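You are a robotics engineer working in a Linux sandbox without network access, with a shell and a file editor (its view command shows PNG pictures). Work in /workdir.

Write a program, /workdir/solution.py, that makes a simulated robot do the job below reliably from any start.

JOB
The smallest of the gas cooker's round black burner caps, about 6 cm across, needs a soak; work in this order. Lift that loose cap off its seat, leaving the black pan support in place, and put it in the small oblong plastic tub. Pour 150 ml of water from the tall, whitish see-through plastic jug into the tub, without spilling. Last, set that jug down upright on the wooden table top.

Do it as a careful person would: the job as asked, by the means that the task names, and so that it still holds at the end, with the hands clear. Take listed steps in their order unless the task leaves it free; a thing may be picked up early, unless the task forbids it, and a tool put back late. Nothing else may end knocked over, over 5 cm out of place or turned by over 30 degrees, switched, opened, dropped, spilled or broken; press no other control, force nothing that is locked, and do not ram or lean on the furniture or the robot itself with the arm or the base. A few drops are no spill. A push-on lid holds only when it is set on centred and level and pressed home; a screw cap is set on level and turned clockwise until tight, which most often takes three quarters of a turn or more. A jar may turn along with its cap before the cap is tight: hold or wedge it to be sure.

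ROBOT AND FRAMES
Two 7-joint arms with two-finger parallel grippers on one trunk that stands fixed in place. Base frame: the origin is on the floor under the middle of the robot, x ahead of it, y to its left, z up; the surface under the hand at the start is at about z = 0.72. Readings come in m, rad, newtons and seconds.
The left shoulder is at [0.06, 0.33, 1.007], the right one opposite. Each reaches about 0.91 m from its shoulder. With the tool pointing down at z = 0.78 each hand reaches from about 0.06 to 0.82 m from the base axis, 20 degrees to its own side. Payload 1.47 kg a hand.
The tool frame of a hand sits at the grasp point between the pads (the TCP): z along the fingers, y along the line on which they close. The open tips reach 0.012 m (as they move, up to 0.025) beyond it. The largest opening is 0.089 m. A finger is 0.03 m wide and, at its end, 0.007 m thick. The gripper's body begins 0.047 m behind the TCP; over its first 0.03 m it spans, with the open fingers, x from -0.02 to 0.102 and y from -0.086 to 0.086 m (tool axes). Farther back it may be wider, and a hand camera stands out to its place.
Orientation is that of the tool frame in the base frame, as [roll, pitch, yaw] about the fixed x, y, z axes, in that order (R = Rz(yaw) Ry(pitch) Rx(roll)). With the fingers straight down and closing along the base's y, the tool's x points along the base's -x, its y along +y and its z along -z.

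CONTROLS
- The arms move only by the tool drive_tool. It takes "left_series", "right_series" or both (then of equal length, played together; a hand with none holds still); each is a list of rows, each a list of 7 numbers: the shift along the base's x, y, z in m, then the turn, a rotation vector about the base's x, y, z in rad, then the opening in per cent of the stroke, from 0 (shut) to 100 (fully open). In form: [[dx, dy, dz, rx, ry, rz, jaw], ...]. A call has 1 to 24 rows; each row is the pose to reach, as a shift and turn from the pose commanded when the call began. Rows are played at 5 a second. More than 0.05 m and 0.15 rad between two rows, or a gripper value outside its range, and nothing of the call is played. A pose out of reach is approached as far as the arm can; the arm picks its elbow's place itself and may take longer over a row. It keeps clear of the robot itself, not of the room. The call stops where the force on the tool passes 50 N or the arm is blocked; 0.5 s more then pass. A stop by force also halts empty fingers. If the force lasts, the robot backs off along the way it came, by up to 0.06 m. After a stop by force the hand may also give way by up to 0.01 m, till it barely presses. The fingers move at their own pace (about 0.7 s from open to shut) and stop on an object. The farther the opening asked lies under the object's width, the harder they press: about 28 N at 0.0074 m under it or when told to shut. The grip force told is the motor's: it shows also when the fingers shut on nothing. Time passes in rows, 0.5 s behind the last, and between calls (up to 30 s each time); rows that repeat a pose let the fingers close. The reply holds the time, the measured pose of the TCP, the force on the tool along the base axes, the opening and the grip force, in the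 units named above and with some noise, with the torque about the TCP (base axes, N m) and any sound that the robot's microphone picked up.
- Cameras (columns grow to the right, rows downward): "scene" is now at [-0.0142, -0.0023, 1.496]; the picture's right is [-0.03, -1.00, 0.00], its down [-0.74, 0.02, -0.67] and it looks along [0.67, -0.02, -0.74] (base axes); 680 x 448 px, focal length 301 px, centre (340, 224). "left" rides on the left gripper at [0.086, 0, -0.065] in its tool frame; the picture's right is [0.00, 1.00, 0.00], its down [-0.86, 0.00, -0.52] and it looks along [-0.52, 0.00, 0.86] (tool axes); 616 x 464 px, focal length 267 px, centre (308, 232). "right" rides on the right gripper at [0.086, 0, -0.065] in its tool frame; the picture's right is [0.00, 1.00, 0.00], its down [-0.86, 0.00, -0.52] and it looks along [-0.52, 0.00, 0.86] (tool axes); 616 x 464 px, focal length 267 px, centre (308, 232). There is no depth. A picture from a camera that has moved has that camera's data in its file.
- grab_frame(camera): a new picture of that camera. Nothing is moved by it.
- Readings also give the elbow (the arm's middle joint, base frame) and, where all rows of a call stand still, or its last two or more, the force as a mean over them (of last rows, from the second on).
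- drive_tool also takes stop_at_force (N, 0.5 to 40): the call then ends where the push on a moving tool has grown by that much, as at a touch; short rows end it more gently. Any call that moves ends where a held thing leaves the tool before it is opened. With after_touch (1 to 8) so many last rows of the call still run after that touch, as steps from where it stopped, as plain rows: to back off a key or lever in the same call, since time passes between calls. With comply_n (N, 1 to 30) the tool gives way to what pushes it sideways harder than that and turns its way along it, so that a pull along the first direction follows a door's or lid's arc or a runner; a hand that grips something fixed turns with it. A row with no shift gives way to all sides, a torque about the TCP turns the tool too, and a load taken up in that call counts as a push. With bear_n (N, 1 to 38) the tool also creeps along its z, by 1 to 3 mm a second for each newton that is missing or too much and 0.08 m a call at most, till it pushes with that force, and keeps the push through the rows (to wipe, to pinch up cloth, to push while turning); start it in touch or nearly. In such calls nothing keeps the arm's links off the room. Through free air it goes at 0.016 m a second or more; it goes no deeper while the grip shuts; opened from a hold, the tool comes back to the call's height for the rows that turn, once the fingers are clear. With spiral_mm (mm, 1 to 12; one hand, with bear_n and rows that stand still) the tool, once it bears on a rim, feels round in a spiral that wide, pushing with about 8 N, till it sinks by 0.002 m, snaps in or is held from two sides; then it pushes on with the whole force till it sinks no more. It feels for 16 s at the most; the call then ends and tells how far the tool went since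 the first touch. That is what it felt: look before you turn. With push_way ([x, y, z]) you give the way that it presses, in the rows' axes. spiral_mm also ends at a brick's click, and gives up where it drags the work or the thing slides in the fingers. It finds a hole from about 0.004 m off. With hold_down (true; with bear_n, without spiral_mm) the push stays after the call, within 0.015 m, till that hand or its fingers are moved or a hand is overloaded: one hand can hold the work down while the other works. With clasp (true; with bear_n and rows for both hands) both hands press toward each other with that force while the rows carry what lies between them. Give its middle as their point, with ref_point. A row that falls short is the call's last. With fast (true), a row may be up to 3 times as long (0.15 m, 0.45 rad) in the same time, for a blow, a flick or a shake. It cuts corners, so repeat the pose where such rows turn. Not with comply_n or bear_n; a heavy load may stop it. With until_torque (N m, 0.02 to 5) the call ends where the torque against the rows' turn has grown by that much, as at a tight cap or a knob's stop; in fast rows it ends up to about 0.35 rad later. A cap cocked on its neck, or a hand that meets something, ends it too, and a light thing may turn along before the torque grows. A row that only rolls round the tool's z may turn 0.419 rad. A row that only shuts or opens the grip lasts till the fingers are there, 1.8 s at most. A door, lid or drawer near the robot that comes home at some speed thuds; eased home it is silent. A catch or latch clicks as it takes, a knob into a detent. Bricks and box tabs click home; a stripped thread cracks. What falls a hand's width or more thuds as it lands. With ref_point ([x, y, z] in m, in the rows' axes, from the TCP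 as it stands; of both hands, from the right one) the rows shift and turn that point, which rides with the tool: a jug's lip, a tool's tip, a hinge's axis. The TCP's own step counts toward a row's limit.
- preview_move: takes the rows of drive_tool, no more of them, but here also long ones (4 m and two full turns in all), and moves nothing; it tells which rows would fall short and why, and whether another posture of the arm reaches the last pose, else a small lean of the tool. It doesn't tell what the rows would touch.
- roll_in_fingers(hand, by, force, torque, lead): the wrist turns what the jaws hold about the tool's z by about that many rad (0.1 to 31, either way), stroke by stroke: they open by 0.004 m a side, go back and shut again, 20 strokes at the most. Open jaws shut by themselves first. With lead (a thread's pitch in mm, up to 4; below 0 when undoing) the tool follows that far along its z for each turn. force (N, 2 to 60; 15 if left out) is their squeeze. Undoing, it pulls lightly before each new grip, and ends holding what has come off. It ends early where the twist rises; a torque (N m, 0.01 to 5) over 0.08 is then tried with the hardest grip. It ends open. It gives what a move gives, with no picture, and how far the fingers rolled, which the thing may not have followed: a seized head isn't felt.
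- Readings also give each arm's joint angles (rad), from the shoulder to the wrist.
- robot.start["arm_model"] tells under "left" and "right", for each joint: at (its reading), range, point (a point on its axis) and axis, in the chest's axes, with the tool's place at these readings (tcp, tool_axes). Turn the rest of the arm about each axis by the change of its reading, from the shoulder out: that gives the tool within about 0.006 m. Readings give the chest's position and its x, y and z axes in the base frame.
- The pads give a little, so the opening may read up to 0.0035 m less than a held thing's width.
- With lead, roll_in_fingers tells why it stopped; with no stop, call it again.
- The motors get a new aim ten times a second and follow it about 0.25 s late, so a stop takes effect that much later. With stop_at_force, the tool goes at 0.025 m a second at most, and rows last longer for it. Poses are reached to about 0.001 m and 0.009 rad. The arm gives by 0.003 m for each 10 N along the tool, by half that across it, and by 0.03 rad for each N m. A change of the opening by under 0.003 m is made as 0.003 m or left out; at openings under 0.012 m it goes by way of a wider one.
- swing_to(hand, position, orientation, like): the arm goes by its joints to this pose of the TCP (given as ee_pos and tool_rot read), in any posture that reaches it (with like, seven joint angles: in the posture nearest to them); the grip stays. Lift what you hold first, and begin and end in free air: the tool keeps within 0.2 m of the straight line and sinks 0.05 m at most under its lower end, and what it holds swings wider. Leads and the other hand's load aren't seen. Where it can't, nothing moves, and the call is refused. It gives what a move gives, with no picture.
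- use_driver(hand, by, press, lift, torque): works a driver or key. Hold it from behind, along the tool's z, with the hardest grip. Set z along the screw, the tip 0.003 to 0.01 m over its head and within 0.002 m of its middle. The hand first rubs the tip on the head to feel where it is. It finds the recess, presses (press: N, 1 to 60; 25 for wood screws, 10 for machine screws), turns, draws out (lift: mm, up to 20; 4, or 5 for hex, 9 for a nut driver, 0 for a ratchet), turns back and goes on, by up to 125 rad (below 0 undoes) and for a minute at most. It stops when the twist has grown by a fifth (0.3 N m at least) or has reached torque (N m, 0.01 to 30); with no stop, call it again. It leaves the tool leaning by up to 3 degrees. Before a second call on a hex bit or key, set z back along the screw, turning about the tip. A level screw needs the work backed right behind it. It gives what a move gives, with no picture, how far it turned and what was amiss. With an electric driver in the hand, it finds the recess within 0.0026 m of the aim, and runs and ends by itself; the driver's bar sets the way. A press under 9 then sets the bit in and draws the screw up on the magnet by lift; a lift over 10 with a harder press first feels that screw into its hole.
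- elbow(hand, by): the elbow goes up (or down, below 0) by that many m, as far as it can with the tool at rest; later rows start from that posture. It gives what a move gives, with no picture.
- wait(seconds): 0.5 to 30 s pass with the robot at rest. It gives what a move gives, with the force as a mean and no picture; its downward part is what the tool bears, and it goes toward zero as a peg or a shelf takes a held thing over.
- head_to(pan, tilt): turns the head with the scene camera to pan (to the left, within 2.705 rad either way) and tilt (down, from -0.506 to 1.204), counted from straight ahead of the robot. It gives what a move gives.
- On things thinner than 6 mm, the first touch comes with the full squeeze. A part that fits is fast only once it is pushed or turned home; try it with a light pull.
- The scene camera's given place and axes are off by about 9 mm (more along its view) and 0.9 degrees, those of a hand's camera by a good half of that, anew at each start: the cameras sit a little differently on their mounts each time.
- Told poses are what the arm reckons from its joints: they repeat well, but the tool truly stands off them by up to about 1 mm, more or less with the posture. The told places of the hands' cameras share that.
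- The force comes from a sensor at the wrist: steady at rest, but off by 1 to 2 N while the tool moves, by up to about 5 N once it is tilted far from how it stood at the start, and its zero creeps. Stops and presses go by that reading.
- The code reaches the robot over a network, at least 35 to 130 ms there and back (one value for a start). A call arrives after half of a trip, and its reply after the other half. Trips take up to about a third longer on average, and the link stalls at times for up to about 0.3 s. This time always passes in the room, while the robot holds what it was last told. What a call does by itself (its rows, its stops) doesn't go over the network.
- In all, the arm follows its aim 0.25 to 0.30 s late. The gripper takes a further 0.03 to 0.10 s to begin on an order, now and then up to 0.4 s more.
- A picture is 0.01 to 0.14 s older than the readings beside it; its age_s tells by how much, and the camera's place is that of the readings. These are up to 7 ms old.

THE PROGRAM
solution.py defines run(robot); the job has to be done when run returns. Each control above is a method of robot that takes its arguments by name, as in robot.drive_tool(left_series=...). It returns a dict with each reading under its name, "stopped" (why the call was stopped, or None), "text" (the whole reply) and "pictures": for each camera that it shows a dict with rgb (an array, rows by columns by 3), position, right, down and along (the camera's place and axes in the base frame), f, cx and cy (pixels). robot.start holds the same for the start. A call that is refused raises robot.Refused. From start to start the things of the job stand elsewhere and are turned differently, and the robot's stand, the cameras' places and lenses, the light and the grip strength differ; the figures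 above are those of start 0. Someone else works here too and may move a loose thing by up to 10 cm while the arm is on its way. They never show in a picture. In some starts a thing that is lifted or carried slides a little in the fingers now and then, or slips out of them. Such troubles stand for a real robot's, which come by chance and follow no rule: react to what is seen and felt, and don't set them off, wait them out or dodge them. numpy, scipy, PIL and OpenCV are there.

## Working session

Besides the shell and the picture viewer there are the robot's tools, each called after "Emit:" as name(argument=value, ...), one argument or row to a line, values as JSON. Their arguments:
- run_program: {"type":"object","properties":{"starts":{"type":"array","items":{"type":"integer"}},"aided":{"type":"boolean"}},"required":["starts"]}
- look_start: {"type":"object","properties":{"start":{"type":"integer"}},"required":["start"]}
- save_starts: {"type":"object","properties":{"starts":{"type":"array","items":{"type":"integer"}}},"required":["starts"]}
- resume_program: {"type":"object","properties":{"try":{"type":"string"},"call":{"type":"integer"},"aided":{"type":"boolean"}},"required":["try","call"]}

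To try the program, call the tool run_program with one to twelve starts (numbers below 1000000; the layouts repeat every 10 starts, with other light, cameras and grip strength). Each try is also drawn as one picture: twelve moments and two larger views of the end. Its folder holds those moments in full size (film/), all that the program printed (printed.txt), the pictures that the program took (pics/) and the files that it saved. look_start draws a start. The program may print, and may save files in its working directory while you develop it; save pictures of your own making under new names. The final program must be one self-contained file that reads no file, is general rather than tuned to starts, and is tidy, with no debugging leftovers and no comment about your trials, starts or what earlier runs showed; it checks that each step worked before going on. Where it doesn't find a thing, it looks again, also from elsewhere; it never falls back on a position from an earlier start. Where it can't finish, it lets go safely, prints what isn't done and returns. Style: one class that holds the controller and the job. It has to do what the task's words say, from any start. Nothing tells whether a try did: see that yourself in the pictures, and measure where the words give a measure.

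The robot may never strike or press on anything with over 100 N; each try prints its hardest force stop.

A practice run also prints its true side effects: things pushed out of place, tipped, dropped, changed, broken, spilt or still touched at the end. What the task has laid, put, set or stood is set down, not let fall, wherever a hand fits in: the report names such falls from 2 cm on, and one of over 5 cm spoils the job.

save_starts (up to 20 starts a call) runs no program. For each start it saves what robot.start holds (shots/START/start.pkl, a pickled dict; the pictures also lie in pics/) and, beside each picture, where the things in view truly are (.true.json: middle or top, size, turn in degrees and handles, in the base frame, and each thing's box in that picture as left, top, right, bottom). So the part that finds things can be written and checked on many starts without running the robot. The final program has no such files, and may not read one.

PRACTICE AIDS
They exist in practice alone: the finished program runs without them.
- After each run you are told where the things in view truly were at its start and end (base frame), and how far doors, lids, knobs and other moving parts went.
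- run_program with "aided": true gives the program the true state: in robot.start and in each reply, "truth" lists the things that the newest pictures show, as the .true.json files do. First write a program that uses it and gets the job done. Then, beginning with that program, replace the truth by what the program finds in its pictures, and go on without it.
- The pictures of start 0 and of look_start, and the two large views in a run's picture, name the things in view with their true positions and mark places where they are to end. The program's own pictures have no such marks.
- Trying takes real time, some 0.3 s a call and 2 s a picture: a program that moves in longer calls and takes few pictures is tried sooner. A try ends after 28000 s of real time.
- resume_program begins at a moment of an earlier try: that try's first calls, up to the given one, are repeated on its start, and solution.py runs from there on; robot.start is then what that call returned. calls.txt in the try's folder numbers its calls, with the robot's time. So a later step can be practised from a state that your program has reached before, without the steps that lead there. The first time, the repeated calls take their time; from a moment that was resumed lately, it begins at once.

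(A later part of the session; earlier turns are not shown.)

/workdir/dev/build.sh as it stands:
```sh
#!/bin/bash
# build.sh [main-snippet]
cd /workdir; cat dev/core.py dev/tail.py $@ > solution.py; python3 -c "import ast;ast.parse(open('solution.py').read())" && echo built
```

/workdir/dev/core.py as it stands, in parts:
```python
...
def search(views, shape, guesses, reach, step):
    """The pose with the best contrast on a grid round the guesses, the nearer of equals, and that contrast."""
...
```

Emit:
run_program(
  starts=[32,38,39,42,40,44,46,47,49,45],
  aided=true,
)

```text
start 32: the program ran to its end; ended at 209 s after 155 calls; force stops 0; side effects: none; picture: runs/016_start32/film.png
truly, at the start (base frame, m): small burner cap middle [0.701, -0.012, 0.83], turned 180.0 degrees; clear plastic tub middle [0.447, 0.44, 0.741], turned -34.0 degrees; plastic jug middle [0.62, 0.127, 0.937], turned -4.0 degrees; work table top [0.711, 0.69, 0.72], turned 180.0 degrees; back right ring knob middle [0.567, 0.05, 0.767], turned to 0.0 degrees (shut 0.0, open 160.0); front right ring knob middle [0.567, -0.06, 0.767], turned to 0.0 degrees (shut 0.0, open 160.0)
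truly, at the end (base frame, m): clear plastic tub middle [0.448, 0.44, 0.741], turned -34.0 degrees; plastic jug middle [0.424, 0.129, 0.826], turned -19.0 degrees; oven mitt middle [0.655, -0.577, 0.954]; front left ring knob middle [0.567, 0.295, 0.767], turned to 0.0 degrees (shut 0.0, open 160.0); bowl of boiled managu middle [0.655, 0.55, 0.76], turned 180.0 degrees; milk jug middle [0.565, 0.735, 0.77], turned -80.0 degrees; right table drawer middle [0.434, 0.58, 0.616], slid to -0.0 (shut 0.0, open 0.32); back left ring knob middle [0.567, 0.185, 0.767], turned to 0.0 degrees (shut 0.0, open 160.0); front right ring knob middle [0.567, -0.06, 0.767], turned to 0.0 degrees (shut 0.0, open 160.0)
truly, parts that move: back right ring knob turns from 0 (shut) to 160 (open) degrees: 0 at the start, 0 to 0 on the way, 0 at the end; front right ring knob turns from 0 (shut) to 160 (open) degrees: 0 at the start, 0 to 0 on the way, 0 at the end; front left ring knob turns from 0 (shut) to 160 (open) degrees: 0 at the start, 0 to 0 on the way, 0 at the end; back left ring knob turns from 0 (shut) to 160 (open) degrees: 0 at the start, 0 to 0 on the way, 0 at the end; right table drawer slides from 0 (shut) to 320 (open) mm: -0 at the start, -0 to -0 on the way, -0 at the end
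[ 133.6] < take_jug  END volume 384.63302752293566 opening 0.0156
[ 201.6] END set-down weight 425.6 volume 229.5
Done: the cap soaks in 147 ml and the jug stands on the table.
[ 208.9] END real 724 s cpu 7 mem 159

start 38: the program ran to its end; ended at 158 s after 115 calls; force stops 0; side effects: none; picture: runs/016_start38/film.png
truly, at the start (base frame, m): small burner cap middle [0.701, -0.062, 0.83], turned 180.0 degrees; clear plastic tub middle [0.378, -0.048, 0.741], turned 116.0 degrees; plastic jug middle [0.62, 0.077, 0.937], turned -4.0 degrees; back left ring knob middle [0.567, 0.135, 0.767], turned to 0.0 degrees (shut 0.0, open 160.0); front left ring knob middle [0.567, 0.245, 0.767], turned to 0.0 degrees (shut 0.0, open 160.0); back right ring knob middle [0.567, 0.0, 0.767], turned to 0.0 degrees (shut 0.0, open 160.0)
truly, at the end (base frame, m): clear plastic tub middle [0.378, -0.048, 0.741], turned 116.0 degrees; plastic jug middle [0.429, 0.144, 0.826], turned -19.0 degrees; milk jug middle [0.565, 0.685, 0.77], turned -80.0 degrees; bowl of boiled managu middle [0.655, 0.5, 0.76], turned 180.0 degrees; oven mitt middle [0.655, -0.627, 0.954]; front left ring knob middle [0.567, 0.245, 0.767], turned to 0.0 degrees (shut 0.0, open 160.0); front right ring knob middle [0.567, -0.11, 0.767], turned to 0.0 degrees (shut 0.0, open 160.0); right table drawer middle [0.434, 0.53, 0.616], slid to -0.0 (shut 0.0, open 0.32)
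truly, parts that move: back left ring knob turns from 0 (shut) to 160 (open) degrees: 0 at the start, 0 to 0 on the way, 0 at the end; front left ring knob turns from 0 (shut) to 160 (open) degrees: 0 at the start, 0 to 0 on the way, 0 at the end; back right ring knob turns from 0 (shut) to 160 (open) degrees: 0 at the start, 0 to 0 on the way, 0 at the end; right table drawer slides from 0 (shut) to 320 (open) mm: -0 at the start, -0 to -0 on the way, -0 at the end; front right ring knob turns from 0 (shut) to 160 (open) degrees: 0 at the start, 0 to 0 on the way, 0 at the end
[  87.9] < take_jug  END volume 341.81957186544344 opening 0.0156
[ 150.4] END set-down weight 379.2 volume 202.1
Done: the cap soaks in 152 ml and the jug stands on the table.
[ 158.1] END real 557 s cpu 6 mem 155

start 39: the program ran to its end; ended at 182 s after 143 calls; force stops 0; side effects: none; picture: runs/016_start39/film.png
truly, at the start (base frame, m): small burner cap middle [0.701, -0.112, 0.83], turned 180.0 degrees; clear plastic tub middle [0.493, 0.039, 0.741], turned 177.0 degrees; plastic jug middle [0.62, 0.027, 0.937], turned -4.0 degrees; front right ring knob middle [0.567, -0.16, 0.767], turned to 0.0 degrees (shut 0.0, open 160.0); back right ring knob middle [0.567, -0.05, 0.767], turned to 0.0 degrees (shut 0.0, open 160.0)
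truly, at the end (base frame, m): clear plastic tub middle [0.493, 0.039, 0.741], turned 177.0 degrees; plastic jug middle [0.38, 0.215, 0.826], turned -31.0 degrees; milk jug middle [0.565, 0.635, 0.77], turned -80.0 degrees; front right ring knob middle [0.567, -0.16, 0.767], turned to 0.0 degrees (shut 0.0, open 160.0); bowl of boiled managu middle [0.655, 0.45, 0.76], turned 180.0 degrees; right table drawer middle [0.434, 0.48, 0.616], slid to -0.0 (shut 0.0, open 0.32); oven mitt middle [0.655, -0.677, 0.954]; front left ring knob middle [0.567, 0.195, 0.767], turned to 0.0 degrees (shut 0.0, open 160.0); salt dish middle [0.685, 0.63, 0.743], turned 180.0 degrees
truly, parts that move: front right ring knob turns from 0 (shut) to 160 (open) degrees: 0 at the start, 0 to 0 on the way, 0 at the end; back right ring knob turns from 0 (shut) to 160 (open) degrees: 0 at the start, 0 to 0 on the way, 0 at the end; right table drawer slides from 0 (shut) to 320 (open) mm: -0 at the start, -0 to -0 on the way, -0 at the end; front left ring knob turns from 0 (shut) to 160 (open) degrees: 0 at the start, 0 to 0 on the way, 0 at the end; back left ring knob turns from 0 (shut) to 160 (open) degrees: 0 at the start, 0 to 0 on the way, 0 at the end
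[  32.3] STOPPED 29 drive_tool stopped in row 6 (right hand): the held thing left the tool; the commanded pose is now the measured one [-0.1, -0.2, 0.
Trouble in putting the cap in the tub: the right arm was stopped: stopped in row 6 (right hand): the held thing left the tool; the commanded pose is now the measured one
[  82.5] < take_jug  END volume 316.33537206931703 opening 0.0156
[ 115.7] < take_jug  END volume 316.33537206931703 opening 0.0156
[ 174.0] END set-down weight 335.4 volume 169.5
Done: the cap soaks in 155 ml and the jug stands on the table.
[ 181.5] END real 583 s cpu 7 mem 153

start 42: the program ran to its end; ended at 214 s after 162 calls; force stops 0; side effects: none; picture: runs/016_start42/film.png
truly, at the start (base frame, m): small burner cap middle [0.701, -0.012, 0.83], turned 180.0 degrees; clear plastic tub middle [0.447, 0.44, 0.741], turned -34.0 degrees; plastic jug middle [0.62, 0.127, 0.937], turned -4.0 degrees; work table top [0.711, 0.69, 0.72], turned 180.0 degrees; oven mitt middle [0.655, -0.577, 0.954]; purple basin middle [0.724, -0.753, 0.993], turned 180.0 degrees; front left ring knob middle [0.567, 0.295, 0.767], turned to 0.0 degrees (shut 0.0, open 160.0)
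truly, at the end (base frame, m): clear plastic tub middle [0.447, 0.44, 0.741], turned -34.0 degrees; plastic jug middle [0.427, 0.126, 0.826], turned -23.0 degrees; oven mitt middle [0.655, -0.577, 0.954]; front left ring knob middle [0.567, 0.295, 0.767], turned to 0.0 degrees (shut 0.0, open 160.0); bowl of boiled managu middle [0.655, 0.55, 0.76], turned 180.0 degrees; milk jug middle [0.565, 0.735, 0.77], turned -80.0 degrees; right table drawer middle [0.434, 0.58, 0.616], slid to -0.0 (shut 0.0, open 0.32); back left ring knob middle [0.567, 0.185, 0.767], turned to 0.0 degrees (shut 0.0, open 160.0); front right ring knob middle [0.567, -0.06, 0.767], turned to 0.0 degrees (shut 0.0, open 160.0)
truly, parts that move: front left ring knob turns from 0 (shut) to 160 (open) degrees: 0 at the start, 0 to 0 on the way, 0 at the end; back left ring knob turns from 0 (shut) to 160 (open) degrees: 0 at the start, 0 to 0 on the way, 0 at the end; front right ring knob turns from 0 (shut) to 160 (open) degrees: 0 at the start, 0 to 0 on the way, 0 at the end; right table drawer slides from 0 (shut) to 320 (open) mm: -0 at the start, -0 to -0 on the way, -0 at the end; back right ring knob turns from 0 (shut) to 160 (open) degrees: 0 at the start, 0 to 0 on the way, 0 at the end
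[  82.4] STOPPED 62 drive_tool stopped in row 6 (left hand): the held thing left the tool; the commanded pose is now the measured one [-0.2, -0.1, 0.0
Trouble in putting the cap in the tub: the left arm was stopped: stopped in row 6 (left hand): the held thing left the tool; the commanded pose is now the measured one
[ 148.0] < take_jug  END volume 446.81447502548417 opening 0.0156
[ 206.7] END set-down weight 438.3 volume 268.7
Done: the cap soaks in 154 ml and the jug stands on the table.
[ 214.2] END real 659 s cpu 7 mem 160

start 40: the program ran to its end; ended at 151 s after 119 calls; force stops 0; side effects: none; picture: runs/016_start40/film.png
truly, at the start (base frame, m): small burner cap middle [0.701, -0.112, 0.83], turned 180.0 degrees; clear plastic tub middle [0.382, 0.004, 0.741], turned 163.0 degrees; plastic jug middle [0.62, 0.027, 0.937], turned -4.0 degrees; back left ring knob middle [0.567, 0.085, 0.767], turned to 0.0 degrees (shut 0.0, open 160.0); front left ring knob middle [0.567, 0.195, 0.767], turned to 0.0 degrees (shut 0.0, open 160.0)
truly, at the end (base frame, m): clear plastic tub middle [0.382, 0.004, 0.741], turned 163.0 degrees; plastic jug middle [0.451, 0.186, 0.826], turned -12.0 degrees; milk jug middle [0.565, 0.635, 0.77], turned -80.0 degrees; front right ring knob middle [0.567, -0.16, 0.767], turned to 0.0 degrees (shut 0.0, open 160.0); bowl of boiled managu middle [0.655, 0.45, 0.76], turned 180.0 degrees; right table drawer middle [0.434, 0.48, 0.616], slid to -0.0 (shut 0.0, open 0.32); oven mitt middle [0.655, -0.677, 0.954]; front left ring knob middle [0.567, 0.195, 0.767], turned to 0.0 degrees (shut 0.0, open 160.0); salt dish middle [0.685, 0.63, 0.743], turned 180.0 degrees
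truly, parts that move: back left ring knob turns from 0 (shut) to 160 (open) degrees: 0 at the start, 0 to 0 on the way, 0 at the end; front left ring knob turns from 0 (shut) to 160 (open) degrees: 0 at the start, 0 to 0 on the way, 0 at the end; right table drawer slides from 0 (shut) to 320 (open) mm: -0 at the start, -0 to -0 on the way, -0 at the end; front right ring knob turns from 0 (shut) to 160 (open) degrees: 0 at the start, 0 to 0 on the way, 0 at the end; back right ring knob turns from 0 (shut) to 160 (open) degrees: 0 at the start, 0 to 0 on the way, 0 at the end
[  84.6] < take_jug  END volume 441.71763506625894 opening 0.0156
[ 143.7] END set-down weight 449.0 volume 274.1
Done: the cap soaks in 148 ml and the jug stands on the table.
[ 151.2] END real 559 s cpu 6 mem 154

start 44: the program ran to its end; ended at 160 s after 120 calls; force stops 0; side effects: none; picture: runs/016_start44/film.png
truly, at the start (base frame, m): small burner cap middle [0.701, -0.062, 0.83], turned 180.0 degrees; clear plastic tub middle [0.468, 0.169, 0.741], turned 161.0 degrees; plastic jug middle [0.62, 0.077, 0.937], turned -4.0 degrees; front left ring knob middle [0.567, 0.245, 0.767], turned to 0.0 degrees (shut 0.0, open 160.0); back left ring knob middle [0.567, 0.135, 0.767], turned to 0.0 degrees (shut 0.0, open 160.0); large burner cap middle [0.708, 0.201, 0.83], turned -180.0 degrees; front right ring knob middle [0.567, -0.11, 0.767], turned to 0.0 degrees (shut 0.0, open 160.0); back right ring knob middle [0.567, 0.0, 0.767], turned to 0.0 degrees (shut 0.0, open 160.0); bowl of boiled managu middle [0.655, 0.5, 0.76], turned 180.0 degrees
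truly, at the end (base frame, m): clear plastic tub middle [0.468, 0.169, 0.741], turned 161.0 degrees; plastic jug middle [0.365, 0.005, 0.826], turned -30.0 degrees; milk jug middle [0.565, 0.685, 0.77], turned -80.0 degrees; bowl of boiled managu middle [0.655, 0.5, 0.76], turned 180.0 degrees; oven mitt middle [0.656, -0.627, 0.954]; front left ring knob middle [0.567, 0.245, 0.767], turned to 0.0 degrees (shut 0.0, open 160.0); front right ring knob middle [0.567, -0.11, 0.767], turned to 0.0 degrees (shut 0.0, open 160.0); right table drawer middle [0.434, 0.53, 0.616], slid to -0.0 (shut 0.0, open 0.32)
truly, parts that move: front left ring knob turns from 0 (shut) to 160 (open) degrees: 0 at the start, 0 to 0 on the way, 0 at the end; back left ring knob turns from 0 (shut) to 160 (open) degrees: 0 at the start, 0 to 0 on the way, 0 at the end; front right ring knob turns from 0 (shut) to 160 (open) degrees: 0 at the start, 0 to 0 on the way, 0 at the end; back right ring knob turns from 0 (shut) to 160 (open) degrees: 0 at the start, 0 to 0 on the way, 0 at the end; right table drawer slides from 0 (shut) to 320 (open) mm: -0 at the start, -0 to -0 on the way, -0 at the end
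[  60.0] < take_jug  END volume 391.76860346585113 opening 0.0157
[  94.2] < take_jug  END volume 391.76860346585113 opening 0.0160
[ 151.4] END set-down weight 447.0 volume 257.0
Done: the cap soaks in 146 ml and the jug stands on the table.
[ 159.5] END real 621 s cpu 5 mem 152

start 46: the program ran to its end; ended at 153 s after 115 calls; force stops 0; side effects: none; picture: runs/016_start46/film.png
truly, at the start (base frame, m): small burner cap middle [0.751, -0.062, 0.83], turned 180.0 degrees; clear plastic tub middle [0.494, 0.083, 0.741], turned 45.0 degrees; plastic jug middle [0.67, 0.077, 0.937], turned -4.0 degrees
truly, at the end (base frame, m): clear plastic tub middle [0.494, 0.083, 0.741], turned 45.0 degrees; plastic jug middle [0.33, 0.221, 0.826], turned -39.0 degrees; milk jug middle [0.615, 0.685, 0.77], turned -80.0 degrees; bowl of boiled managu middle [0.705, 0.5, 0.76], turned 180.0 degrees; right table drawer middle [0.484, 0.53, 0.616], slid to -0.0 (shut 0.0, open 0.32); front left ring knob middle [0.617, 0.245, 0.767], turned to 0.0 degrees (shut 0.0, open 160.0); oven mitt middle [0.705, -0.627, 0.954]; front right ring knob middle [0.617, -0.11, 0.767], turned to 0.0 degrees (shut 0.0, open 160.0)
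truly, parts that move: right table drawer slides from 0 (shut) to 320 (open) mm: -0 at the start, -0 to -0 on the way, -0 at the end; front left ring knob turns from 0 (shut) to 160 (open) degrees: 0 at the start, 0 to 0 on the way, 0 at the end; front right ring knob turns from 0 (shut) to 160 (open) degrees: 0 at the start, 0 to 0 on the way, 0 at the end; back right ring knob turns from 0 (shut) to 160 (open) degrees: 0 at the start, 0 to 0 on the way, 0 at the end; back left ring knob turns from 0 (shut) to 160 (open) degrees: 0 at the start, 0 to 0 on the way, 0 at the end
[  58.6] < take_jug  END volume 364.2456676860346 opening 0.0160
[  88.9] < take_jug  END volume 364.2456676860346 opening 0.0160
[ 145.4] END set-down weight 376.7 volume 200.2
Done: the cap soaks in 147 ml and the jug stands on the table.
[ 152.8] END real 547 s cpu 5 mem 150

start 47: the program ran to its end; ended at 179 s after 134 calls; force stops 0; side effects: none; picture: runs/016_start47/film.png
truly, at the start (base frame, m): small burner cap middle [0.701, -0.112, 0.83], turned 180.0 degrees; clear plastic tub middle [0.477, 0.024, 0.741], turned -122.0 degrees; plastic jug middle [0.62, 0.027, 0.937], turned -4.0 degrees; front left ring knob middle [0.567, 0.195, 0.767], turned to 0.0 degrees (shut 0.0, open 160.0); back left ring knob middle [0.567, 0.085, 0.767], turned to 0.0 degrees (shut 0.0, open 160.0); large burner cap middle [0.708, 0.151, 0.83], turned 180.0 degrees; front right ring knob middle [0.567, -0.16, 0.767], turned to 0.0 degrees (shut 0.0, open 160.0); back right ring knob middle [0.567, -0.05, 0.767], turned to 0.0 degrees (shut 0.0, open 160.0)
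truly, at the end (base frame, m): clear plastic tub middle [0.477, 0.024, 0.741], turned -122.0 degrees; plastic jug middle [0.4, 0.219, 0.826], turned -19.0 degrees; milk jug middle [0.565, 0.635, 0.77], turned -80.0 degrees; front right ring knob middle [0.567, -0.16, 0.767], turned to 0.0 degrees (shut 0.0, open 160.0); bowl of boiled managu middle [0.655, 0.45, 0.76], turned 180.0 degrees; right table drawer middle [0.434, 0.48, 0.616], slid to -0.0 (shut 0.0, open 0.32); oven mitt middle [0.655, -0.677, 0.954]; front left ring knob middle [0.567, 0.195, 0.767], turned to 0.0 degrees (shut 0.0, open 160.0); salt dish middle [0.685, 0.63, 0.743], turned 180.0 degrees
truly, parts that move: front left ring knob turns from 0 (shut) to 160 (open) degrees: 0 at the start, 0 to 0 on the way, 0 at the end; back left ring knob turns from 0 (shut) to 160 (open) degrees: 0 at the start, 0 to 0 on the way, 0 at the end; front right ring knob turns from 0 (shut) to 160 (open) degrees: 0 at the start, 0 to 0 on the way, 0 at the end; back right ring knob turns from 0 (shut) to 160 (open) degrees: 0 at the start, 0 to 0 on the way, 0 at the end; right table drawer slides from 0 (shut) to 320 (open) mm: -0 at the start, -0 to -0 on the way, -0 at the end
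[  33.4] STOPPED 29 drive_tool stopped in row 6 (right hand): the held thing left the tool; the commanded pose is now the measured one [0.0, 0.3, 0.0]
Trouble in putting the cap in the tub: the right arm was stopped: stopped in row 6 (right hand): the held thing left the tool; the commanded pose is now the measured one
[  84.5] < take_jug  END volume 339.7808358817533 opening 0.0157
[ 111.4] < take_jug  END volume 339.7808358817533 opening 0.0157
[ 171.8] END set-down weight 371.6 volume 206.9
Done: the cap soaks in 148 ml and the jug stands on the table.
[ 178.9] END real 617 s cpu 7 mem 153

start 49: the program ran to its end; ended at 223 s after 168 calls; force stops 0; side effects: none; picture: runs/016_start49/film.png
truly, at the start (base frame, m): small burner cap middle [0.701, -0.112, 0.83], turned 180.0 degrees; clear plastic tub middle [0.493, 0.039, 0.741], turned 177.0 degrees; plastic jug middle [0.62, 0.027, 0.937], turned -4.0 degrees; front left ring knob middle [0.567, 0.195, 0.767], turned to 0.0 degrees (shut 0.0, open 160.0); back left ring knob middle [0.567, 0.085, 0.767], turned to 0.0 degrees (shut 0.0, open 160.0); front right ring knob middle [0.567, -0.16, 0.767], turned to 0.0 degrees (shut 0.0, open 160.0)
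truly, at the end (base frame, m): clear plastic tub middle [0.493, 0.039, 0.741], turned 177.0 degrees; plastic jug middle [0.378, 0.214, 0.826], turned -31.0 degrees; milk jug middle [0.565, 0.635, 0.77], turned -80.0 degrees; front right ring knob middle [0.567, -0.16, 0.767], turned to 0.0 degrees (shut 0.0, open 160.0); bowl of boiled managu middle [0.655, 0.45, 0.76], turned 180.0 degrees; right table drawer middle [0.434, 0.48, 0.616], slid to -0.0 (shut 0.0, open 0.32); oven mitt middle [0.655, -0.677, 0.954]; front left ring knob middle [0.567, 0.195, 0.767], turned to 0.0 degrees (shut 0.0, open 160.0); salt dish middle [0.685, 0.63, 0.743], turned 180.0 degrees
truly, parts that move: front left ring knob turns from 0 (shut) to 160 (open) degrees: 0 at the start, 0 to 0 on the way, 0 at the end; back left ring knob turns from 0 (shut) to 160 (open) degrees: 0 at the start, 0 to 0 on the way, 0 at the end; front right ring knob turns from 0 (shut) to 160 (open) degrees: 0 at the start, 0 to 0 on the way, 0 at the end; right table drawer slides from 0 (shut) to 320 (open) mm: -0 at the start, -0 to -0 on the way, -0 at the end; back right ring knob turns from 0 (shut) to 160 (open) degrees: 0 at the start, 0 to 0 on the way, 0 at the end
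[  58.3] < take_jug  END volume 373.4199796126402 opening 0.0156
[  91.7] < take_jug  END volume 373.4199796126402 opening 0.0156
Trouble in pouring 150 ml into the tub: the handle has slid in the fingers
[ 142.5] END set-down weight 449.5 volume 233.1
[ 166.0] < take_jug  END volume 233.0511750635699 opening 0.0156
[ 215.2] END set-down weight 373.6 volume 215.8
Done: the cap soaks in 147 ml and the jug stands on the table.
[ 222.5] END real 735 s cpu 8 mem 164

start 45: the program ran to its end; ended at 149 s after 114 calls; force stops 0; side effects: none; picture: runs/016_start45/film.png
truly, at the start (base frame, m): small burner cap middle [0.701, -0.062, 0.83], turned 180.0 degrees; clear plastic tub middle [0.273, -0.133, 0.741], turned -26.0 degrees; plastic jug middle [0.62, 0.077, 0.937], turned -4.0 degrees; back left ring knob middle [0.567, 0.135, 0.767], turned to 0.0 degrees (shut 0.0, open 160.0); back right ring knob middle [0.567, 0.0, 0.767], turned to 0.0 degrees (shut 0.0, open 160.0); front right ring knob middle [0.567, -0.11, 0.767], turned to 0.0 degrees (shut 0.0, open 160.0); front left ring knob middle [0.567, 0.245, 0.767], turned to 0.0 degrees (shut 0.0, open 160.0); large burner cap middle [0.708, 0.201, 0.83], turned 180.0 degrees
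truly, at the end (base frame, m): clear plastic tub middle [0.273, -0.133, 0.741], turned -26.0 degrees; plastic jug middle [0.423, 0.127, 0.826], turned -19.0 degrees; milk jug middle [0.565, 0.685, 0.77], turned -80.0 degrees; bowl of boiled managu middle [0.655, 0.5, 0.76], turned 180.0 degrees; oven mitt middle [0.655, -0.627, 0.954]; front left ring knob middle [0.567, 0.245, 0.767], turned to 0.0 degrees (shut 0.0, open 160.0); front right ring knob middle [0.567, -0.11, 0.767], turned to 0.0 degrees (shut 0.0, open 160.0); right table drawer middle [0.434, 0.53, 0.616], slid to -0.0 (shut 0.0, open 0.32)
truly, parts that move: back left ring knob turns from 0 (shut) to 160 (open) degrees: 0 at the start, 0 to 0 on the way, 0 at the end; back right ring knob turns from 0 (shut) to 160 (open) degrees: 0 at the start, 0 to 0 on the way, 0 at the end; front right ring knob turns from 0 (shut) to 160 (open) degrees: 0 at the start, 0 to 0 on the way, 0 at the end; front left ring knob turns from 0 (shut) to 160 (open) degrees: 0 at the start, 0 to 0 on the way, 0 at the end; right table drawer slides from 0 (shut) to 320 (open) mm: -0 at the start, -0 to -0 on the way, -0 at the end
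[  80.6] < take_jug  END volume 386.6717635066259 opening 0.0156
[ 141.2] END set-down weight 422.5 volume 244.3
Done: the cap soaks in 148 ml and the jug stands on the table.
[ 148.7] END real 564 s cpu 6 mem 153
```

```bash
cd /workdir && cat > dev/t_vol.py <<'EOF'
import re,glob,sys,numpy as np
D=[]
for f in sorted(sum([glob.glob(f'/workdir/runs/{r}_*/dev.txt') for r in sys.argv[1:]],[])):
    rows=[];seen=None;exp=None
    for l in open(f):
        m=re.search(r'WATER view \S+ seen (\S+)',l)
        if m: seen=m.group(1)!='None'
        m=re.search(r'< dispense +expected (\S+)',l)
        if m: exp=float(m.group(1))
        m=re.search(r'< read_water +volume (\S+) tare (\S+) poured (\S+) crest (\S+)',l)
        if m: rows.append((*map(float,m.groups()),seen,exp))
    if len(rows)>1:
        print(f[14:25],' | '.join('%.0f%s(e%s) t%.0f'%(r[0],'' if r[4] else '?','%.0f'%r[5] if r[5] else '',r[1]) for r in rows),'poured',rows[-1][2])
        if rows[0][4] and rows[1][4]: D.append((rows[0][0]-rows[1][0],rows[0][1]-rows[1][1]))
D=np.array(D); print(len(D),'vision %.1f weight minus vision %.1f +- %.1f (sd %.1f)'%(D[:,0].mean(),D[:,1].mean(),D[:,1].std()/len(D)**.5,D[:,1].std()))
EOF
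python3 dev/t_vol.py 009 010 013 016; dev/build.sh dev/x_drop.py
```

```text
009_start4/ 310(e) t103 | 180(e180) t126 | 162(e161) t126 poured 147.2
009_start5/ 360(e) t172 | 232(e232) t149 | 215(e213) t173 | 212(e213) t156 poured 148.0
009_start6/ 340(e) t141 | 205(e202) t138 | 189(e191) t138 poured 151.6
009_start7/ 417(e) t279 | 282(e288) t270 | 262(e265) t287 poured 155.3
009_start8/ 360(e) t-117 | 228(e231) t-100 | 220(e220) t-96 | 216(e215) t-92 | 211(e212) t-105 poured 148.3
009_start9/ 407(e) t172 | 287(e278) t176 | 260(e258) t148 poured 146.2
010_start3/ 381(e) t167 | 247(e253) t119 | 238(e238) t151 | 233(e234) t141 poured 147.6
013_start30 344(e) t87 | 220(e216) t90 | 194(e195) t84 poured 150.4
013_start31 407(e) t151 | 281(e278) t144 | 262(e262) t139 | 254(e255) t145 poured 152.6
013_start33 405(e) t166 | 289?(e280) t175 | 254(e257) t157 poured 150.9
013_start34 417(e) t410 | 294(e288) t428 | 262(e268) t399 poured 155.1
013_start35 396(e) t71 | 274(e269) t88 | 254(e247) t78 | 243(e248) t88 poured 153.5
013_start36 330(e) t164 | 193(e201) t180 | 180(e181) t191 poured 150.3
013_start37 421(e) t127 | 294(e293) t94 | 287(e278) t107 | 278(e278) t77 | 267(e271) t105 poured 153.5
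013_start38 354(e) t94 | 228(e227) t106 | 216(e216) t89 | 208(e207) t88 poured 146.1
013_start39 330(e) t185 | 192?(e202) t176 | 195(e181) t162 | 182(e181) t126 poured 148.7
016_start32 377(e) t134 | 249(e250) t146 | 231(e229) t109 | 230(e228) t147 poured 147.5
016_start38 354(e) t99 | 228(e226) t82 | 202(e203) t72 poured 152.3
016_start39 316?(e) t167 | 202(e190) t163 | 170?(e175) t158 poured 154.8
016_start40 422(e) t231 | 294(e294) t233 | 274(e274) t204 poured 148.5
016_start42 422(e) t80 | 299(e294) t72 | 269(e275) t87 poured 153.6
016_start44 403(e) t-6 | 276(e275) t10 | 257(e259) t-40 poured 146.1
016_start45 393(e) t175 | 264(e265) t165 | 244(e244) t197 poured 148.3
016_start46 347(e) t161 | 206(e217) t164 | 200(e202) t198 poured 147.1
016_start47 354(e) t142 | 233(e224) t154 | 207(e206) t125 poured 147.5
016_start49 363(e) t153 | 233(e235) t155 | 234(e235) t160 | 222(e223) t164 | 216(e216) t157 poured 147.2
23 vision 128.3 weight minus vision 0.2 +- 3.6 (sd 17.4)
built
```

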